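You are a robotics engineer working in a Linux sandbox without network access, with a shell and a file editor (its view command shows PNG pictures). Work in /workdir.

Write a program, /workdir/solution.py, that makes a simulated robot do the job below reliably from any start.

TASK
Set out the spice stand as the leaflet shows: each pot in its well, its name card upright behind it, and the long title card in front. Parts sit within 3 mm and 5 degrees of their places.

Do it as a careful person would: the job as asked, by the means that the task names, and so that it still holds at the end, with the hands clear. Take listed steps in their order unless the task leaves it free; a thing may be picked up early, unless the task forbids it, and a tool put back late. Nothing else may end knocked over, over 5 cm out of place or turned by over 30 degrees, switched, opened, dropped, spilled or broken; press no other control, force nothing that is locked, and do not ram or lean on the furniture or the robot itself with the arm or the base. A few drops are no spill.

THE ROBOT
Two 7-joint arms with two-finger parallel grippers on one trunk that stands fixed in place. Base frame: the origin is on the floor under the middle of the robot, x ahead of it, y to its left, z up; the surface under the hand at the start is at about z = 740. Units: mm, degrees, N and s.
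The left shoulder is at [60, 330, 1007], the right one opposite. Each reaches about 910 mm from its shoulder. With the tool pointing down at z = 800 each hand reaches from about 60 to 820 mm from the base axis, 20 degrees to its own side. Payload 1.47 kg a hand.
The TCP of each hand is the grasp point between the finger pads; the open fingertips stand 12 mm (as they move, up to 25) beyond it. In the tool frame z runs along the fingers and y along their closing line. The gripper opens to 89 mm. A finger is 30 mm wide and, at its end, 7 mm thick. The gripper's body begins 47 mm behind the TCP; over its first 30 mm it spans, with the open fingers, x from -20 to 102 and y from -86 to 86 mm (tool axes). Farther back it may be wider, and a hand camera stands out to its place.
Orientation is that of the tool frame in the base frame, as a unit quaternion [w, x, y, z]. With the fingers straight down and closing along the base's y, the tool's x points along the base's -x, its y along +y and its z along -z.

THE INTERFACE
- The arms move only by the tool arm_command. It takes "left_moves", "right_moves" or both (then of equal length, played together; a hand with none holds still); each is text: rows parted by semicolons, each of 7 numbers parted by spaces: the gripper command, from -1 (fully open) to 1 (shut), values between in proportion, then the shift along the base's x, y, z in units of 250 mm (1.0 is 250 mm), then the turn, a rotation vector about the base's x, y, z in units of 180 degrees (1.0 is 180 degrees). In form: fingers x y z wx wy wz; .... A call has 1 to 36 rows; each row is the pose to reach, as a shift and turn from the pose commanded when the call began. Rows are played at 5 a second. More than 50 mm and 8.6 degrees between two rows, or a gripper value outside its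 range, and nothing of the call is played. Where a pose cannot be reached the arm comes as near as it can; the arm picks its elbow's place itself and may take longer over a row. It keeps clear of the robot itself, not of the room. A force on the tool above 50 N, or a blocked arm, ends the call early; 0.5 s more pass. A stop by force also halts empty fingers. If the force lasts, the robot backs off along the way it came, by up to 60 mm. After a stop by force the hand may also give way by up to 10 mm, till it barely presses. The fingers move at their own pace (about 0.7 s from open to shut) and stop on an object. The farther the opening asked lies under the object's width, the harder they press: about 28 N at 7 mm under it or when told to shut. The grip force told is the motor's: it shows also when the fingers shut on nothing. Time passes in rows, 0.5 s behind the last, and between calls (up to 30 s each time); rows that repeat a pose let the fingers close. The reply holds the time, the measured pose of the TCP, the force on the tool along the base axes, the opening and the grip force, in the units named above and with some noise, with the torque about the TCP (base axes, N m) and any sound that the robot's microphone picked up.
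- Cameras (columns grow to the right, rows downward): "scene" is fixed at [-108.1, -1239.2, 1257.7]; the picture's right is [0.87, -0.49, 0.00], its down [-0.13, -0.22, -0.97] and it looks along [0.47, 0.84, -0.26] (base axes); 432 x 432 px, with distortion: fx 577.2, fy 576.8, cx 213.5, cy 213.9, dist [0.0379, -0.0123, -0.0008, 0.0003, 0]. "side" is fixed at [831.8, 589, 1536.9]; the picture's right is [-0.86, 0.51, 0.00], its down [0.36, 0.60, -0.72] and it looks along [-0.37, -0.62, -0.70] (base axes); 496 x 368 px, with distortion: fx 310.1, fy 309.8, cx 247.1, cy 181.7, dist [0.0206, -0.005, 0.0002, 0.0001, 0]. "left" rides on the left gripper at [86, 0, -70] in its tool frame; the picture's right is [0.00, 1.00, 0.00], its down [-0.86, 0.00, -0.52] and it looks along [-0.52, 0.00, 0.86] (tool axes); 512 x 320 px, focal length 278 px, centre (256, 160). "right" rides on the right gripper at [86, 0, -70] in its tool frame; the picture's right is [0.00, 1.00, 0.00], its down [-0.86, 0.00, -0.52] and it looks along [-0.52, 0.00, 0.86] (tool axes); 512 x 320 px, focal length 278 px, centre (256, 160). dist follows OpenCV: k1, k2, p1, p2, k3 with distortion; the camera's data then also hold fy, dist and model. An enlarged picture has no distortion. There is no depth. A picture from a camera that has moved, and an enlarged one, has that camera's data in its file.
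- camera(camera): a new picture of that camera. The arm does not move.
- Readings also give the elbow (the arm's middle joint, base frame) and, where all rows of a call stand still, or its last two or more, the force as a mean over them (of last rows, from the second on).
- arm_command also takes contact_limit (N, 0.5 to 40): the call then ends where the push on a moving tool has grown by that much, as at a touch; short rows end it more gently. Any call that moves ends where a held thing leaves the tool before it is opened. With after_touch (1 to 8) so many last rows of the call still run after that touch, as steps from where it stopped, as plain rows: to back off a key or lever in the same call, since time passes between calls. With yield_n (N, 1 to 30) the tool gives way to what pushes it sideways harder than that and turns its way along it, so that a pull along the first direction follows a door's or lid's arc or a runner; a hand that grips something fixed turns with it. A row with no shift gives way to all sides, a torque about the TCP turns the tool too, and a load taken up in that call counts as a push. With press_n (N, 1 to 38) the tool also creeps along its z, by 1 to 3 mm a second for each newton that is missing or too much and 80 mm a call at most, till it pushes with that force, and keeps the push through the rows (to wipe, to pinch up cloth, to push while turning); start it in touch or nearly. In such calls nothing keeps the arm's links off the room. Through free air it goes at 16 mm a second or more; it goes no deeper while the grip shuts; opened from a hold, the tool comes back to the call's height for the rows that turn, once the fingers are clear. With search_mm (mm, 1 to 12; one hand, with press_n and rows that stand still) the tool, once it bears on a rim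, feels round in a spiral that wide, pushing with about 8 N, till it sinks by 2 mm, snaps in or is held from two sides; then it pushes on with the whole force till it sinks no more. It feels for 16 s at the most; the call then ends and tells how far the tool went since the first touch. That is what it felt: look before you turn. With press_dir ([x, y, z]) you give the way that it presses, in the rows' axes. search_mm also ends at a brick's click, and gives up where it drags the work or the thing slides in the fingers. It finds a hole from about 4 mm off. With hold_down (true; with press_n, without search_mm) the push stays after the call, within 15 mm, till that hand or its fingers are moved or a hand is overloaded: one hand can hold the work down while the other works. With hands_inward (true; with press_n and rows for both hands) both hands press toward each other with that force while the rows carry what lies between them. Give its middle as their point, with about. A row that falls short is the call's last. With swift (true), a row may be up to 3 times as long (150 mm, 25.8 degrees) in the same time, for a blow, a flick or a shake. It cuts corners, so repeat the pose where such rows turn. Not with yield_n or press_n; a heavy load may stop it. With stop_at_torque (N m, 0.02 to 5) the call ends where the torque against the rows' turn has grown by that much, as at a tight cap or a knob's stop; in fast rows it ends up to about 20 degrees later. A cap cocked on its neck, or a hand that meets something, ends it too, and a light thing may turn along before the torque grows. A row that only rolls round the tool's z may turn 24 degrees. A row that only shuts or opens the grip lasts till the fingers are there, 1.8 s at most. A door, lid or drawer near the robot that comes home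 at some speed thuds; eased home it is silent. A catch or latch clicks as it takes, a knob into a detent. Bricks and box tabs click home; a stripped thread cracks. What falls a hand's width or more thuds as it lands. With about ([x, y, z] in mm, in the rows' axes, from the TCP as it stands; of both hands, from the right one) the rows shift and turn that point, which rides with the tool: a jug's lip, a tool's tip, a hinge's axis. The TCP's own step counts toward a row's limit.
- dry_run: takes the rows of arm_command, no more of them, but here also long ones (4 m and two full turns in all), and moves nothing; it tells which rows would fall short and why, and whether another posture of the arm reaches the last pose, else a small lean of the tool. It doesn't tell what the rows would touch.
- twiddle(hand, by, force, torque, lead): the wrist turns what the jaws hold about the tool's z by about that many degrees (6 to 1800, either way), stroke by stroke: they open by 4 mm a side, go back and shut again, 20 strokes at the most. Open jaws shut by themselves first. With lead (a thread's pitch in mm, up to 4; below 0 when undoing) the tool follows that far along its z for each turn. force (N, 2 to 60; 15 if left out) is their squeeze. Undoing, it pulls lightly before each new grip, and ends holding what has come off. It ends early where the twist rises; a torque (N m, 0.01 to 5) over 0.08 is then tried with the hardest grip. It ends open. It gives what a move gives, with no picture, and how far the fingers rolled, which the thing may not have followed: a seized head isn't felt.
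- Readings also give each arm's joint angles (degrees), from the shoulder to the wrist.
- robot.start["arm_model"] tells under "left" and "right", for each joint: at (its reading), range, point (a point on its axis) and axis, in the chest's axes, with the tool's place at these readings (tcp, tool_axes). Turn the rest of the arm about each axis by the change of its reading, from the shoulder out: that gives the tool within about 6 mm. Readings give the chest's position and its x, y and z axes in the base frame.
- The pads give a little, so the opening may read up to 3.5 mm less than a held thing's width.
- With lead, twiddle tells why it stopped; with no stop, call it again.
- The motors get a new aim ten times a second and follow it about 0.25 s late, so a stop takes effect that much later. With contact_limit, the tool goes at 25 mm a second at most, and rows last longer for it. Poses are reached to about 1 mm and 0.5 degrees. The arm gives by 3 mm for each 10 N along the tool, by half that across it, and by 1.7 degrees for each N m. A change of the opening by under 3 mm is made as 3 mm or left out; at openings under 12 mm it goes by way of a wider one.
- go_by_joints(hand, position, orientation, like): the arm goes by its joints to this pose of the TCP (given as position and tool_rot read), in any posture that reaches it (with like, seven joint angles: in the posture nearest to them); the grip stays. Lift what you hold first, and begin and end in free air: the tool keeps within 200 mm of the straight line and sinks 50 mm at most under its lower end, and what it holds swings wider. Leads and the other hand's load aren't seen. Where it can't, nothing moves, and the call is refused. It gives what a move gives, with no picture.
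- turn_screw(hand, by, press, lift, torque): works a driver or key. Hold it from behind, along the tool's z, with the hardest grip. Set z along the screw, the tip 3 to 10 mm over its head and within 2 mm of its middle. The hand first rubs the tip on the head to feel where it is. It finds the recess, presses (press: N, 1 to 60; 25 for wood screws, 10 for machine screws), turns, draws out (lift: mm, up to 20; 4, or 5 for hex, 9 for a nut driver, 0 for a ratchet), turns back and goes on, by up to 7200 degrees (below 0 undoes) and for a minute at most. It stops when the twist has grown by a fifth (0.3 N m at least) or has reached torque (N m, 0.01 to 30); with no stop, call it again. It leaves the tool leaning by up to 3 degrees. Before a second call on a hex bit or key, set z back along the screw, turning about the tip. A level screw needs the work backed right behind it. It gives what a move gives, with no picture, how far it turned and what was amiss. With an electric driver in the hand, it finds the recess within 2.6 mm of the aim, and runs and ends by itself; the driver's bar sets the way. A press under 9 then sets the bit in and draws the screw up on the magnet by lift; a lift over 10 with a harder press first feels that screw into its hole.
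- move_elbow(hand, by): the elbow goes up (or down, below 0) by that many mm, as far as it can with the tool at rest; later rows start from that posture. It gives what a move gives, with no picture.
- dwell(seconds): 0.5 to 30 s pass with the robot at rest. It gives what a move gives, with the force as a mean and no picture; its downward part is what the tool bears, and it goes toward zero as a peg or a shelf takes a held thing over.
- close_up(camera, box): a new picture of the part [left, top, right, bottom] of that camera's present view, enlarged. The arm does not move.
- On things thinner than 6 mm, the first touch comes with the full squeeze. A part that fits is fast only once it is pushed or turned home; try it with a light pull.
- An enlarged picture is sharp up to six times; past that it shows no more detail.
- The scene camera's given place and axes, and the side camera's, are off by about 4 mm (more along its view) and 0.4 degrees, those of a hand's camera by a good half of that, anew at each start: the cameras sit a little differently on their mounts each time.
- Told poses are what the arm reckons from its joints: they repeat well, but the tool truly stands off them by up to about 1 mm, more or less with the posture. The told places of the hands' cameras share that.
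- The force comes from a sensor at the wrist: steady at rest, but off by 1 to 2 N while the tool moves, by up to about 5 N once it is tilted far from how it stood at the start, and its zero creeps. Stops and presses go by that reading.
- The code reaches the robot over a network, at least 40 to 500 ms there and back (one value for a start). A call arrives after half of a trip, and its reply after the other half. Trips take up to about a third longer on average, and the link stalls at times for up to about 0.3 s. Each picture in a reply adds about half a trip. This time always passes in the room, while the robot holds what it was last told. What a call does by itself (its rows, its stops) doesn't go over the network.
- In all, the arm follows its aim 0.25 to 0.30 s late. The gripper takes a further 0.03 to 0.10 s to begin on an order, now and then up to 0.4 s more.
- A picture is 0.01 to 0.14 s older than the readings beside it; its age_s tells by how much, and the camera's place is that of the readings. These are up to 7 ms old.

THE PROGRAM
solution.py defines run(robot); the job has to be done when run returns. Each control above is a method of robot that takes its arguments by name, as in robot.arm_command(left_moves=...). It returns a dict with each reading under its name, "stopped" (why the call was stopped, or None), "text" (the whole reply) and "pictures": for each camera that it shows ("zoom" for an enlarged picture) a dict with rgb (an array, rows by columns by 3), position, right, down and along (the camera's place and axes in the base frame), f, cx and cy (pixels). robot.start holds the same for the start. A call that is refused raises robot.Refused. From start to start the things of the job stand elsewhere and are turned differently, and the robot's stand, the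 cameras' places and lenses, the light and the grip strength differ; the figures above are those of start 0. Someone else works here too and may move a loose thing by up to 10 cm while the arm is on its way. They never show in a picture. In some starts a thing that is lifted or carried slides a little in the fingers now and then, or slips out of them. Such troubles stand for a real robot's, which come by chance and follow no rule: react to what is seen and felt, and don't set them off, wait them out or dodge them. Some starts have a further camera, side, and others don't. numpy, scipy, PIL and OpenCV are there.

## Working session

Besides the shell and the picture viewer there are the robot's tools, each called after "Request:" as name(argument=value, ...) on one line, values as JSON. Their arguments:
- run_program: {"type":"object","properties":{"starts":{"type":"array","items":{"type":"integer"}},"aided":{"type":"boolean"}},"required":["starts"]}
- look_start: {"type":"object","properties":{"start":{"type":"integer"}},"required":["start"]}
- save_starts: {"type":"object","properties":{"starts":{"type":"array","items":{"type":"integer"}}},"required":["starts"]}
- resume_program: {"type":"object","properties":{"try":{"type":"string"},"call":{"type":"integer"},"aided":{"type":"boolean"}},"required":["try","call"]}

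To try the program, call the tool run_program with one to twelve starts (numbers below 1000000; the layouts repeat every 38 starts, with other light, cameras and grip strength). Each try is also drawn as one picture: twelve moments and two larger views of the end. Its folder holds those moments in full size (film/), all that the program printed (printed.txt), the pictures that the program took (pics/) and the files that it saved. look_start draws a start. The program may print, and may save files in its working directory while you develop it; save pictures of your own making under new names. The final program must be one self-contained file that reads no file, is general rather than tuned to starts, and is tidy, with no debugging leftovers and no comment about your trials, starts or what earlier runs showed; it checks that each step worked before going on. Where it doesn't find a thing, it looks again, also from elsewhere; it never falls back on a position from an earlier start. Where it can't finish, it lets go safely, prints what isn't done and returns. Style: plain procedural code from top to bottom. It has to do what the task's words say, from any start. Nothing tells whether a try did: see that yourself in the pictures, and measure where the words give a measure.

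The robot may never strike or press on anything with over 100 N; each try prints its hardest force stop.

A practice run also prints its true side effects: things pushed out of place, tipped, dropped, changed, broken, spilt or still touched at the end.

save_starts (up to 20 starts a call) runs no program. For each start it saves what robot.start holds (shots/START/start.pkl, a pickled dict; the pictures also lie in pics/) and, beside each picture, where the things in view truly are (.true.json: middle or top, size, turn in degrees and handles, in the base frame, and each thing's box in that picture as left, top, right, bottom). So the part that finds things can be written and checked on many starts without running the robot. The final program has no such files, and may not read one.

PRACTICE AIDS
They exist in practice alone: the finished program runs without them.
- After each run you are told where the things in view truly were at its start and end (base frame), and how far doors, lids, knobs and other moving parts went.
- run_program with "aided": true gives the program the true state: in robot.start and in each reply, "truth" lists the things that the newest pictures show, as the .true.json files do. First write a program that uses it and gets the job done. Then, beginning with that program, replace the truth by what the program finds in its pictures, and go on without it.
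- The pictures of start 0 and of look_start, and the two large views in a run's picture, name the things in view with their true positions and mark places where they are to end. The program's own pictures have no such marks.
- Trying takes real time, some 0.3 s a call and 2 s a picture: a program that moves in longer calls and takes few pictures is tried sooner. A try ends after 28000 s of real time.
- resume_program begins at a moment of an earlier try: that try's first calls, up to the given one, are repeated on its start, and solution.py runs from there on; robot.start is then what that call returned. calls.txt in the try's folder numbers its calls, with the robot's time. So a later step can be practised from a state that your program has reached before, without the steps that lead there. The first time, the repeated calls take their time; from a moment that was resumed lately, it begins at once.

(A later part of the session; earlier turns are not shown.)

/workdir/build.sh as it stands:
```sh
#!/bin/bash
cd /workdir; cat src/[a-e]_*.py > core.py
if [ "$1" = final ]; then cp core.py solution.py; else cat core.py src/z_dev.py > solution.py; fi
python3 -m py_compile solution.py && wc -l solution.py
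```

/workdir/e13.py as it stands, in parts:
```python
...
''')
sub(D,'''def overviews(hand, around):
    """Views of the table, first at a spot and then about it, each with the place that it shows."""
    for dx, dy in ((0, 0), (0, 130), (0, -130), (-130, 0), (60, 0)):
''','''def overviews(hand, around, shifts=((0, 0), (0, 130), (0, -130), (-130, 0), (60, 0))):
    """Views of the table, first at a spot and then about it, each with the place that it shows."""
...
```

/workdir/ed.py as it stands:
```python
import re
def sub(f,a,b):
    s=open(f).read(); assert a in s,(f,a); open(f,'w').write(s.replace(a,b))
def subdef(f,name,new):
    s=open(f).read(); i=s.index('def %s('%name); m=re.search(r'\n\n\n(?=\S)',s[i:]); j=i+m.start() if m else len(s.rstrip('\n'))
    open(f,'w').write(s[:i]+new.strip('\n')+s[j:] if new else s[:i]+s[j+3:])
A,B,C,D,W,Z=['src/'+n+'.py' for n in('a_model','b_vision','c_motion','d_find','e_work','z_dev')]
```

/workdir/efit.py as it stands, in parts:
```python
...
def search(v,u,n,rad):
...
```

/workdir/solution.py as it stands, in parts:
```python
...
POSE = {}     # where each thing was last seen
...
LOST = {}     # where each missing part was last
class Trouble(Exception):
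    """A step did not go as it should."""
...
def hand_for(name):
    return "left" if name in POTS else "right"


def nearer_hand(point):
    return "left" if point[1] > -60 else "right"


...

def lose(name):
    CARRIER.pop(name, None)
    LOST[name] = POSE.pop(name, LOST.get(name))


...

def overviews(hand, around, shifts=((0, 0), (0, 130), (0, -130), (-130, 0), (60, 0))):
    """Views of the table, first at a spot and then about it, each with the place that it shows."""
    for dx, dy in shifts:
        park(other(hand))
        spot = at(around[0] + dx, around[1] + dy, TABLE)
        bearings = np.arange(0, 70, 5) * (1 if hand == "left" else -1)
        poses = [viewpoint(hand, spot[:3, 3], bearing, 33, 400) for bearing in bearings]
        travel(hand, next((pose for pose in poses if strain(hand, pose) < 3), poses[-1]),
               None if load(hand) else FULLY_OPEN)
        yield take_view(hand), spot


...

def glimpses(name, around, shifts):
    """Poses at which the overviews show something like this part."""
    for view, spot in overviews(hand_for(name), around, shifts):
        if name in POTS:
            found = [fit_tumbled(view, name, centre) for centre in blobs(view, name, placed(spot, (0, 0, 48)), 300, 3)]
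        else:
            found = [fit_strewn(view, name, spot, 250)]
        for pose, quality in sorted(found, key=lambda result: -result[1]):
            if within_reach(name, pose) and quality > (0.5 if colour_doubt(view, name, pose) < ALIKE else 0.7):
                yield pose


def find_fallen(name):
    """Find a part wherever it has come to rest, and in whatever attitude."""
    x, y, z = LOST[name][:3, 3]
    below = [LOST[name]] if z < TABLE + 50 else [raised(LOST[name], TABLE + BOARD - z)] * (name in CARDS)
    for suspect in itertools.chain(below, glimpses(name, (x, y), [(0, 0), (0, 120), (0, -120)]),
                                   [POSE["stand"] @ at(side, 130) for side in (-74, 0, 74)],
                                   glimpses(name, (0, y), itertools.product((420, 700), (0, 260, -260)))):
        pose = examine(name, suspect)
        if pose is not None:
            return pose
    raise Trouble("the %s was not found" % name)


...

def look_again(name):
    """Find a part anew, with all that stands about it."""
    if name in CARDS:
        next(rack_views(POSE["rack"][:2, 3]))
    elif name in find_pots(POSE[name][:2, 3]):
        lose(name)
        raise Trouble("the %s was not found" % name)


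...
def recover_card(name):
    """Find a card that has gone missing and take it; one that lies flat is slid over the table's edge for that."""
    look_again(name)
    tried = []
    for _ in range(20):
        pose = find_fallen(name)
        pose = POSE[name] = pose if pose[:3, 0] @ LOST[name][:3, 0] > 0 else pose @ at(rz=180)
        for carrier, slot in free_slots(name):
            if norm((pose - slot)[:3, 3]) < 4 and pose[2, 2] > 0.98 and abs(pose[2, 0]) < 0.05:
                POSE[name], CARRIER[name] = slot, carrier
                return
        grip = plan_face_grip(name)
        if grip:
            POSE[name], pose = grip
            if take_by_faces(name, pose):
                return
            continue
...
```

```bash
cd /workdir && grep -v -E "  fit " runs/078_start431/log.txt | cut -c1-165 | head -12;  grep -v -E "  fit |TUMBLED" runs/078_start431/log.txt | grep -B12 -A60 -m1 "fell short" | cut -c1-260 | head -80
```

```text
1870.3 PART paprika card
1870.3 HELD paprika card [13.61 -0.   12.13 -0.    0.34 -0.  ]
Trouble: the paprika card slipped out of the fingers.
1871.8 REGROUP None lost {'paprika card': array([612.,  95., 802.])}  right joints allow a turn about the tool's z of: [240.0, -140.0] 
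1873.6   mv r [612. 109. 955.] e [ 1.  -1.1  0.4] 0.5 sl 16 roll 230 w 0.0 F [ 2.  1. -2.] j [30 49 15]  
1875.8   park right [ 560. -480. 1020.] [ -18.    8.    2.   98.   -0.   74. -121.] 
1877.8   park left [ 560.  480. 1020.] [ -14.    8.   -2.   98.    0.   73. -122.] 
1877.8   park right [ 560. -480. 1020.] [ -18.    9.    2.   98.   -0.   74. -122.] 
1881.5   mv l [ 495.   22. 1025.] e [ 0.2  0.3 -0.2] 0.3 sl 164 roll 35 w 88.8 F [-1. -0.  0.] j [14  3 25]  
1881.5 PULL [0. 0. 0.]
1881.5 PART paprika card
1885.6   park left [ 559.  482. 1020.] [ -22.    9.    5.   98.   -1.   74. -121.] 
2029.4   park right [ 560. -480. 1020.] [ -22.    8.    6.   98.   -1.   74. -121.] 
2039.6   mv l [717.  38. 924.] e [-0.1  0.3 -0.2] 0.2 sl 37 roll 83 w 88.8 F [-0.  0.  1.] j [ 9 48 25]  
2049.3   mv l [717.  33. 924.] e [-0.2  0.2  0.3] 0.1 sl 33 roll 309 w 88.8 F [-0. -0.  2.] j [ 33  47 -14]  
2053.4   mv l [726.  94. 908.] e [-0.2  0.5 -0.1] 0.3 sl 68 roll 297 w 88.8 F [-1. -0.  1.] j [14 41 -2]  
2053.4   park right [ 560. -480. 1020.] [ -22.    8.    6.   98.   -1.   74. -121.] 
2057.7   mv l [704. -31. 920.] e [-0.1 -0.1 -0.2] 0.2 sl 42 roll 314 w 88.8 F [-1. -0.  1.] j [ 38  46 -14]  
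2066.8   mv l [708. -28. 921.] e [-0.2  0.3 -0.2] 0.2 sl 36 roll 103 w 88.8 F [-1.  0.  2.] j [15 49 23]  
2071.6   mv l [669. -85. 904.] e [ 0.1 -0.3 -0.9] 0.1 sl 40 roll 140 w 88.8 F [-1. -0.  2.] j [40 49  4]  
2075.0   mv l [669. -85. 954.] e [0.2 0.4 0.3] 0.1 sl 30 roll 138 w 88.8 F [-0. -0.  2.] j [40 48  5]  
2077.7   park left [ 560.  480. 1020.] [ -17.    9.    0.   98.    0.   74. -122.] 
2082.1   mv r [ 301.   95. 1025.] e [0.2 0.4 0.1] 0.3 sl 185 roll 299 w 88.8 F [ 3.  1. -2.] j [15 -4 49]  
2082.1   park left [ 560.  480. 1020.] [ -17.    9.    0.   98.   -0.   74. -122.] 
Trouble: the right arm was stopped: it fell short.
2086.5 REGROUP None lost {'paprika card': array([612.,  95., 802.])}  right hand out of reach, approached as far as the arm can: row 6 (row 6: the arm would meet the other arm; short by 22.0 mm and 1.0 degrees) right joints allow a turn about the tool's z of: 
2088.6   park right [ 559. -481. 1020.] [ -20.    8.    3.   98.   -0.   74. -122.] 
2088.6   park left [ 560.  480. 1020.] [ -17.    9.    0.   98.   -0.   74. -122.] 
2088.6   park right [ 559. -481. 1020.] [ -20.    8.    3.   98.   -0.   74. -122.] 
2092.2   mv l [ 496.   23. 1025.] e [-0.5  0.2 -0. ] 0.3 sl 162 roll 35 w 88.8 F [-0.  0.  2.] j [12  4 27]  
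2092.2 PULL [0. 0. 0.]
2092.2 PART paprika card
2097.0   park left [ 560.  479. 1020.] [ -16.    8.   -0.   98.    0.   74. -122.] 
2100.4   mv r [ 259. -218. 1025.] e [ 0.  -0.6 -0.4] 0.2 sl 376 roll 325 w 88.8 F [ 3.  1. -2.] j [ 11 -65  16]  
2104.4   park right [ 560. -478. 1020.] [ -16.    8.   -0.   98.    0.   74. -122.] 
2108.5   mv l [614.  95. 940.] e [ 0.3 -0.2 -0.5] 0.1 sl 88 roll 37 w 88.8 F [-0. -0.  2.] j [ 5 30 24]  
2114.6   mv l [569.  92. 978.] e [-0.5  0.1  0.3] 0.1 sl 119 roll 129 w 88.8 F [-1. -0.  1.] j [14 17 13]  
2120.0   mv l [542.  61. 973.] e [ 0.1 -0.  -0.2] 0.1 sl 145 roll 75 w 88.8 F [-1. -0.  1.] j [17 14 20]  
2124.7   mv l [498.  70. 959.] e [0.3 0.2 0.1] 0.3 sl 258 roll 51 w 88.8 F [-0. -0.  2.] j [16 -2 21]  
2131.4   mv l [571.  26. 964.] e [-0.3  0.3  1. ] 0.3 sl 32 roll 136 w 88.8 F [-1. -0.  1.] j [32 42 12]  
2140.4   mv l [590. 161. 959.] e [-0.3  0.4  0.3] 0.2 sl 132 roll 270 w 88.8 F [-1.  0.  1.] j [ 9 19 -2]  
2147.3   park left [ 560.  480. 1020.] [ -17.    8.    0.   98.    0.   74. -122.] 
2152.3   mv r [ 493.   94. 1025.] e [ 0.2 -0.2 -0.6] 0.3 sl 93 roll 315 w 88.8 F [ 4.  1. -2.] j [21 22 34]  
2156.2   park right [ 559. -482. 1021.] [ -23.    9.    6.   98.   -0.   74. -122.] 
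2162.1   mv l [556.  95. 962.] e [-0.3 -0.1 -0.6] 0.2 sl 133 roll 280 w 88.8 F [-0. -0.  2.] j [18 16  9]  
2172.1   mv l [559.  98. 962.] e [0.6 0.2 0.2] 0.3 sl 129 roll 39 w 88.8 F [-1. -0.  2.] j [-9 20 40]  
2177.0   mv l [558.  93. 981.] e [-0.2 -0.5  0.2] 0.1 sl 125 roll 100 w 88.8 F [-1. -0.  1.] j [-2 17 32]  
2183.5   mv l [484.  71. 962.] e [0.3 0.4 0.1] 0.2 sl 268 roll 52 w 88.8 F [-1. -0.  1.] j [ 0 -6 38]  
2191.3   mv l [577.  56. 976.] e [-0.1  0.1 -0.1] 0.1 sl 39 roll 147 w 88.8 F [-0. -0.  2.] j [15 39 27]  
2197.8   mv l [504.  38. 962.] e [-0.1 -0.3  0.4] 0.3 sl 173 roll 82 w 88.8 F [-0. -0.  1.] j [10 14 38]  
2203.0   park left [ 561.  479. 1019.] [ -20.    9.    4.   97.   -1.   74. -121.] 
2207.9   mv r [ 479.  200. 1018.] e [ 0.1 -0.4  0.3] 0.1 sl 46 roll 307 w 88.8 F [ 4.  1. -2.] j [34 37 34]  
2207.9   park left [ 561.  479. 1020.] [ -20.    9.    4.   98.   -1.   74. -121.] 
2212.5   mv r [ 492.  -25. 1025.] e [ 0.5 -0.1 -0.3] 0.3 sl 168 roll 324 w 88.8 F [ 3.  0. -2.] j [ 4  3 35]  
2216.5   park right [ 560. -482. 1020.] [ -23.    9.    6.   98.   -1.   74. -121.] 
2225.6   mv l [708. 161. 907.] e [ 0.8 -0.2 -0. ] 0.3 sl 120 roll 307 w 88.8 F [-1.  0.  1.] j [12 30 -4]  
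2236.5   mv l [727. 105. 926.] e [ 0.1 -0.  -0.2] 0.2 sl 33 roll 78 w 88.8 F [-0.  0.  1.] j [ 4 48 25]  
2246.5   mv l [727. 101. 926.] e [ 0.2  0.4 -0.1] 0.2 sl 30 roll 319 w 88.8 F [-0. -0.  1.] j [ 28  47 -16]  
2246.5   park right [ 560. -480. 1020.] [ -23.    9.    7.   98.   -1.   74. -121.] 
2256.8   mv l [717.  37. 924.] e [ 0.4 -0.4  0.1] 0.4 sl 37 roll 83 w 88.8 F [-0. -0.  1.] j [10 47 25]  
2266.4   mv l [716.  33. 924.] e [ 0.3 -0.2 -0.2] 0.2 sl 34 roll 309 w 88.8 F [-1. -0.  1.] j [ 33  47 -15]  
2270.5   mv l [726.  94. 908.] e [-0.3  0.1 -0.4] 0.1 sl 68 roll 297 w 88.8 F [-0. -1.  1.] j [14 41 -2]  
2270.5   park right [ 560. -480. 1020.] [ -23.    9.    7.   98.   -1.   74. -121.] 
2275.1   mv l [703. -31. 920.] e [ 0.3 -0.1 -0.3] 0.2 sl 43 roll 314 w 88.8 F [-1. -0.  1.] j [ 38  46 -15]  
2284.1   mv l [708. -28. 921.] e [-0.2  0.3  0.1] 0.1 sl 35 roll 103 w 88.8 F [-0. -0.  1.] j [16 49 23]  
2288.8   mv l [670. -85. 904.] e [ 0.4 -0.4 -0.2] 0.2 sl 40 roll 140 w 88.8 F [-0. -0.  1.] j [40 49  4]  
2292.5   mv l [669. -84. 955.] e [-0.5 -0.1 -0.1] 0.2 sl 31 roll 138 w 88.8 F [-1. -0.  1.] j [40 47  4]  
2295.3   park left [ 560.  480. 1020.] [ -18.    8.    1.   98.   -0.   74. -122.] 
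2299.8   mv r [ 301.   95. 1025.] e [-0.2 -0.1 -0.5] 0.3 sl 184 roll 299 w 88.8 F [ 4.  1. -1.] j [14 -4 50]  
2299.8   park left [ 560.  480. 1020.] [ -17.    8.    1.   98.   -0.   74. -121.] 
Trouble: the right arm was stopped: it fell short.
2304.1 REGROUP None lost {'paprika card': array([612.,  95., 802.])}  right hand out of reach, approached as far as the arm can: row 6 (row 6: the arm would meet the other arm; short by 22.0 mm and 1.0 degrees) right joints allow a turn about the tool's z of: 
2306.3   park right [ 560. -480. 1020.] [ -20.    8.    3.   98.   -1.   74. -121.] 
2306.3   park left [ 560.  479. 1020.] [ -17.    8.    1.   98.   -0.   74. -121.] 
2306.3   park right [ 560. -480. 1020.] [ -20.    8.    3.   98.   -1.   74. -121.] 
2310.0   mv l [ 496.   23. 1025.] e [ 0.1 -0.2  0.2] 0.2 sl 164 roll 35 w 88.8 F [-1. -0.  1.] j [11  4 28]  
2310.0 PULL [0. 0. 0.]
2310.0 PART paprika card
2314.9   park left [ 560.  478. 1020.] [ -16.    9.    0.   98.   -0.   74. -122.] 
2318.3   mv r [ 259. -218. 1024.] e [ 0.2 -0.3  0.5] 0.3 sl 376 roll 325 w 88.8 F [ 4.  1. -1.] j [ 11 -65  17]  
2322.2   park right [ 560. -479. 1020.] [ -16.    8.   -0.   98.    0.   74. -122.] 
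2326.3   mv l [614.  95. 939.] e [ 0.6 -0.3  0.4] 0.2 sl 90 roll 37 w 88.8 F [-0. -1.  1.] j [ 4 30 24]  
2337.9   mv l [614.  92. 939.] e [-0.3  0.6 -0.4] 0.3 sl 87 roll 323 w 88.8 F [-0. -0.  1.] j [ 38  29 -20]  
2346.6   mv l [612.  97. 939.] e [ 0.  -0.2 -0.3] 0.2 sl 98 roll 127 w 88.8 F [-1. -0.  1.] j [16 26  9]  
2349.7   mv l [611.  98. 954.] e [-0.3  0.1  0.5] 0.2 sl 93 roll 127 w 88.8 F [-0.  0.  1.] j [16 26  9]  
```

View /workdir/runs/078_start431/film.png

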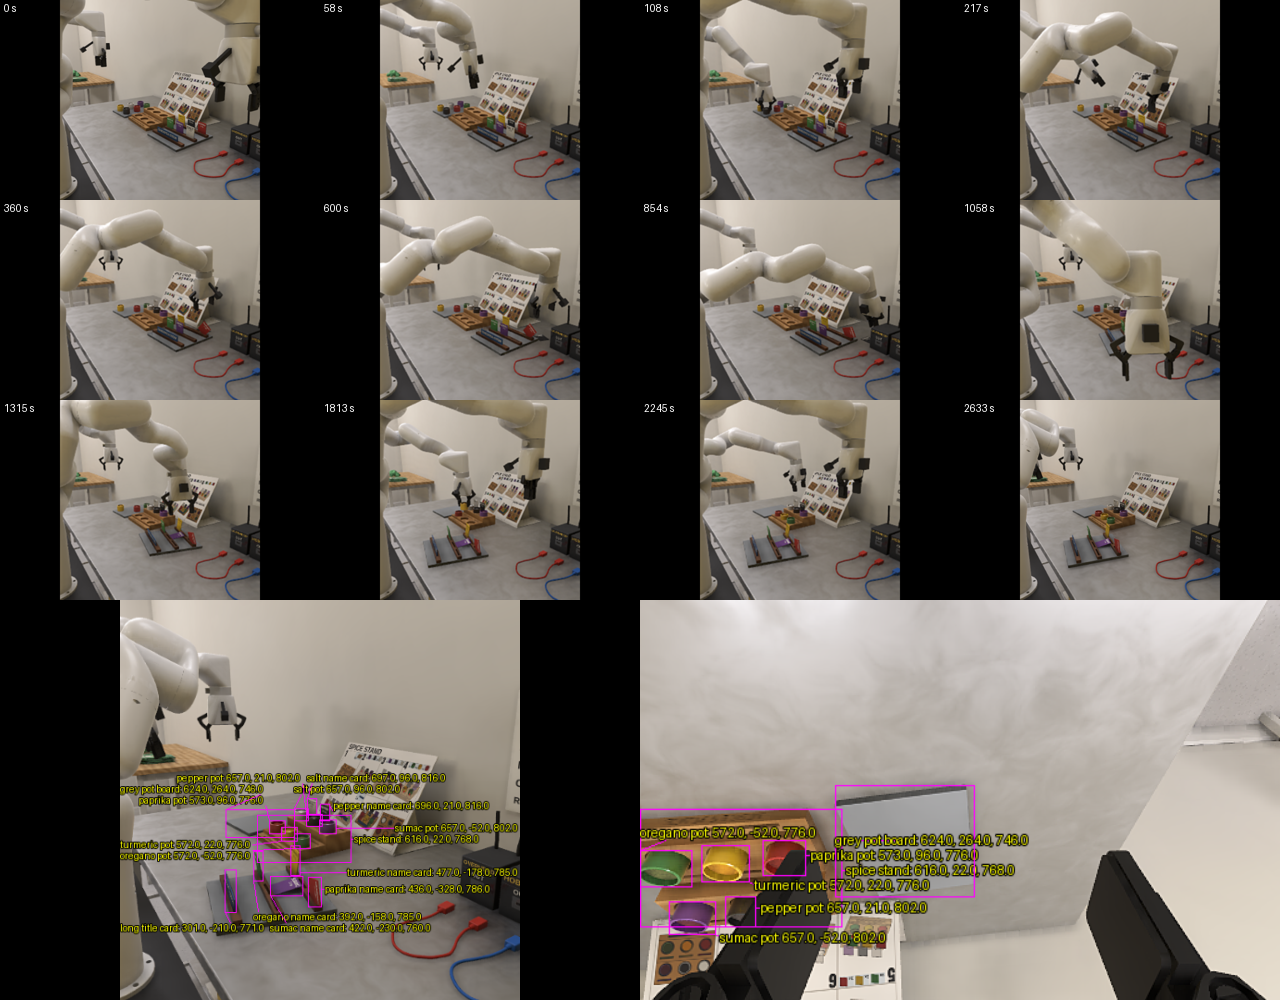

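```bash
cd /workdir && for r in 077_start431 077_start1003 077_start1007 077_start410 077_start405 077_start401; do echo $r; grep -E "fit v[0-9]+ rack|SLIDE|DRAWRACK" runs/$r/log.txt | python3 -c "
import sys,re,numpy as np
last=None; buf=[]
for l in sys.stdin:
    if 'fit v' in l:
        v=np.array(re.search(r'\[(.*)\]',l).group(1).split(),float); q=float(l.split('q ')[1])
        if q<0.62: continue
        if last is not None and np.hypot(*(v-last)[:2])>8:
            print('  moved',l[:7],(v-last)[[0,1,5]].round(),len(buf),'slides'); 
            if '431' in '$r': print(''.join('     '+b[:130]+'\n' for b in buf))
        last=v; buf=[]
    else: buf.append(l.strip())
"; done
```

```text
077_start431
  moved  482.2  [ -2. -35.  -0.] 5 slides
     276.8 SLIDE pepper card [ 747. -248.  753.] tilt 110 top -6 op 16 [ 739. -201.  784.] [ 0. -0. -1.] roll 262 by [   8. -130.]
     326.4 SLIDE pepper card [ 760. -250.  749.] tilt 105 top -1 op 16 [ 741. -202.  776.] [ 0. -0. -1.] roll 277 by [  6. -17.]
     362.9 SLIDE pepper card [ 767. -258.  749.] tilt 102 top 11 op 16 [ 756. -211.  776.] [-0. -0. -1.] roll 251 by [ -7. -45.]
     405.9 SLIDE pepper card [ 780. -262.  747.] tilt 99 top 29 op 16 [ 756. -223.  776.] [ 0. -0. -1.] roll 280 by [  6. -17.]
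     453.7 DRAWRACK

  moved 1183.4  [-74.  22. -20.] 14 slides
     500.4 SLIDE pepper card [ 783. -285.  747.] tilt 95 top 55 op 16 [ 769. -227.  765.] [ 0.03  0.01 -1.  ] roll 265 by [  4. -74.]
     563.1 SLIDE pepper card [ 797. -354.  742.] tilt 89 top 70 op 16 [ 839. -365.  769.] [ 0.34 -0.02 -0.94] roll 183 by [-18.  -0.]
     602.3 SLIDE pepper card [ 792. -352.  741.] tilt 90 top 72 op 16 [ 815. -306.  768.] [ 0.19  0.01 -0.98] roll 250 by [-105. -338.]
     659.6 SLIDE pepper card [ 769. -402.  741.] tilt 90 top 79 op 0 [ 725. -399.  764.] [-0. -0. -1.] roll 275 by [18. -0.]
     697.8 SLIDE pepper card [ 769. -402.  741.] tilt 90 top 79 op 16 [ 722. -401.  764.] [ 0. -0. -1.] roll 345 by [17. -6.]
     738.7 SLIDE pepper card [ 769. -402.  741.] tilt 90 top 79 op 0 [ 725. -399.  764.] [ 0.  0. -1.] roll 95 by [18. -0.]
     789.5 SLIDE pepper card [ 769. -402.  741.] tilt 89 top 79 op 0 [ 722. -405.  764.] [ 0. -0. -1.] roll 285 by [45.  7.]
     845.5 SLIDE pepper card [ 799. -398.  741.] tilt 90 top 90 op 16 [ 838. -382.  769.] [ 0.32 -0.02 -0.95] roll 187 by [-25.  -2.]
     881.0 SLIDE pepper card [ 786. -400.  741.] tilt 89 top 94 op 0 [ 823. -398.  766.] [ 0.27 -0.02 -0.96] roll 279 by [-325.  -24.]
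     928.7 SLIDE pepper card [ 493. -433.  741.] tilt 89 top 98 op 16 [ 536. -415.  764.] [-0. -0. -1.] roll 193 by [-130.   -8.]
     960.6 SLIDE pepper card [ 366. -448.  741.] tilt 90 top 103 op 16 [ 361. -393.  764.] [ 0. -0. -1.] roll 285 by [  12. -214.]
     996.7 SLIDE pepper card [ 380. -655.  741.] tilt 89 top 92 op 16 [ 428. -640.  764.] [-0. -0. -1.] roll 242 by [-94. -40.]
     1022.1 LASTSLIDE pepper card [ 294. -691.  758.] turn -67 to [ 289. -691.  758.]
     1069.7 LASTSLIDE pepper card [ 292. -690.  758.] turn -8 to [ 203. -690.  758.]

077_start1003
  moved 1593.1  [-87. -66. -32.] 18 slides
  moved 1654.3  [ -0. -34.   0.] 1 slides
077_start1007
077_start410
  moved  615.1  [  0. -34.  -0.] 1 slides
077_start405
  moved  630.7  [ -0. -33.  -0.] 5 slides
077_start401
```

```bash
cd /workdir && cat > p34.py <<'E'
from ed import *
sub(D,'''def overviews(hand, around, shifts=((0, 0), (0, 130), (0, -130), (-130, 0), (60, 0))):
    """Views of the table, first at a spot and then about it, each with the place that it shows."""
    for dx, dy in shifts:
''','''def overviews(hand, around):
    """Views of the table, first at a spot and then about it, each with the place that it shows."""
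    for dx, dy in ((0, 0), (0, 130), (0, -130), (-130, 0), (60, 0)):
''')
sub(D,'''def glimpses(name, around, shifts):
    """Poses at which the overviews show something like this part."""
    for view, spot in overviews(hand_for(name), around, shifts):
''','''def glimpses(name, xs, ys):
    """Poses at which overviews of these places show something like this part."""
    for around in itertools.product(xs, ys):
        view, spot = next(overviews(nearer_hand(around), around))
''')
sub(D,'glimpses(name, (x, y), [(0, 0), (0, 120), (0, -120)])','glimpses(name, [x], (y, y + 120, y - 120))')
sub(D,'glimpses(name, (0, y), itertools.product((420, 700), (0, 260, -260)))','glimpses(name, (420, 700), (y, y - 260, y + 260))')
sub(W,'''    look_again(name)
    tried = []
    for _ in range(20):
        pose = find_fallen(name)
''','''    tried = []
    for _ in range(20):
        if norm((LOST[name] - POSE["rack"])[:2, 3]) < 280:
            look_again(name)
        pose = find_fallen(name)
''')
sub(W,'''            lose(name)
            look_again(name)
    raise Trouble("the %s could not be picked up" % name)''','''            lose(name)
    raise Trouble("the %s could not be picked up" % name)''')
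E
python3 p34.py && grep -n "overviews(" src/*.py && cat judge2.py && ./build.sh final && awk 'length>120' solution.py | wc -l
```

```text
src/d_find.py:11:def overviews(hand, around):
src/d_find.py:33:    for view, spot in overviews(hand, around):
src/d_find.py:105:    for view, spot in overviews("left", around):
src/d_find.py:128:    for view, spot in overviews("right", around):
src/d_find.py:219:        view, spot = next(overviews(nearer_hand(around), around))
"""rows: start; stand x y yaw; then paprika, turmeric, oregano, salt, pepper, sumac (pot x y z, card x y z yaw); title x y z yaw"""
import sys, numpy as np
Q=[]
for x,back in ((-74,0),(0,0),(74,0),(-74,1),(0,1),(74,1)):
    Q+=[(x,42 if back else -43,802 if back else 776),(x,81 if back else -4,816 if back else 790)]
Q.append((0,-87,765))
for l in sys.stdin:
    f=[[float(v) for v in p.split()] for p in l.split(';')]
    (n,),s,P=f[0],f[1],f[2:]; assert len(P)==13
    a=np.radians(s[2]); R=np.array([[np.cos(a),-np.sin(a)],[np.sin(a),np.cos(a)]])
    e=[np.linalg.norm(np.r_[(np.array(p[:2])-s[:2])@R-q[:2],p[2]-q[2]]) for p,q in zip(P,Q)]
    print(int(n),'worst %.1f mm'%max(e),'card turn %.0f deg'%max(abs((p[3]-s[2]+180)%360-180) for p in P if len(p)>3))
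1995 solution.py
0
```

```bash
cd /workdir && cp solution.py final_3.py && rm -rf src_v7 && cp -r src src_v7 && ./build.sh
```

```text
2101 solution.py
```

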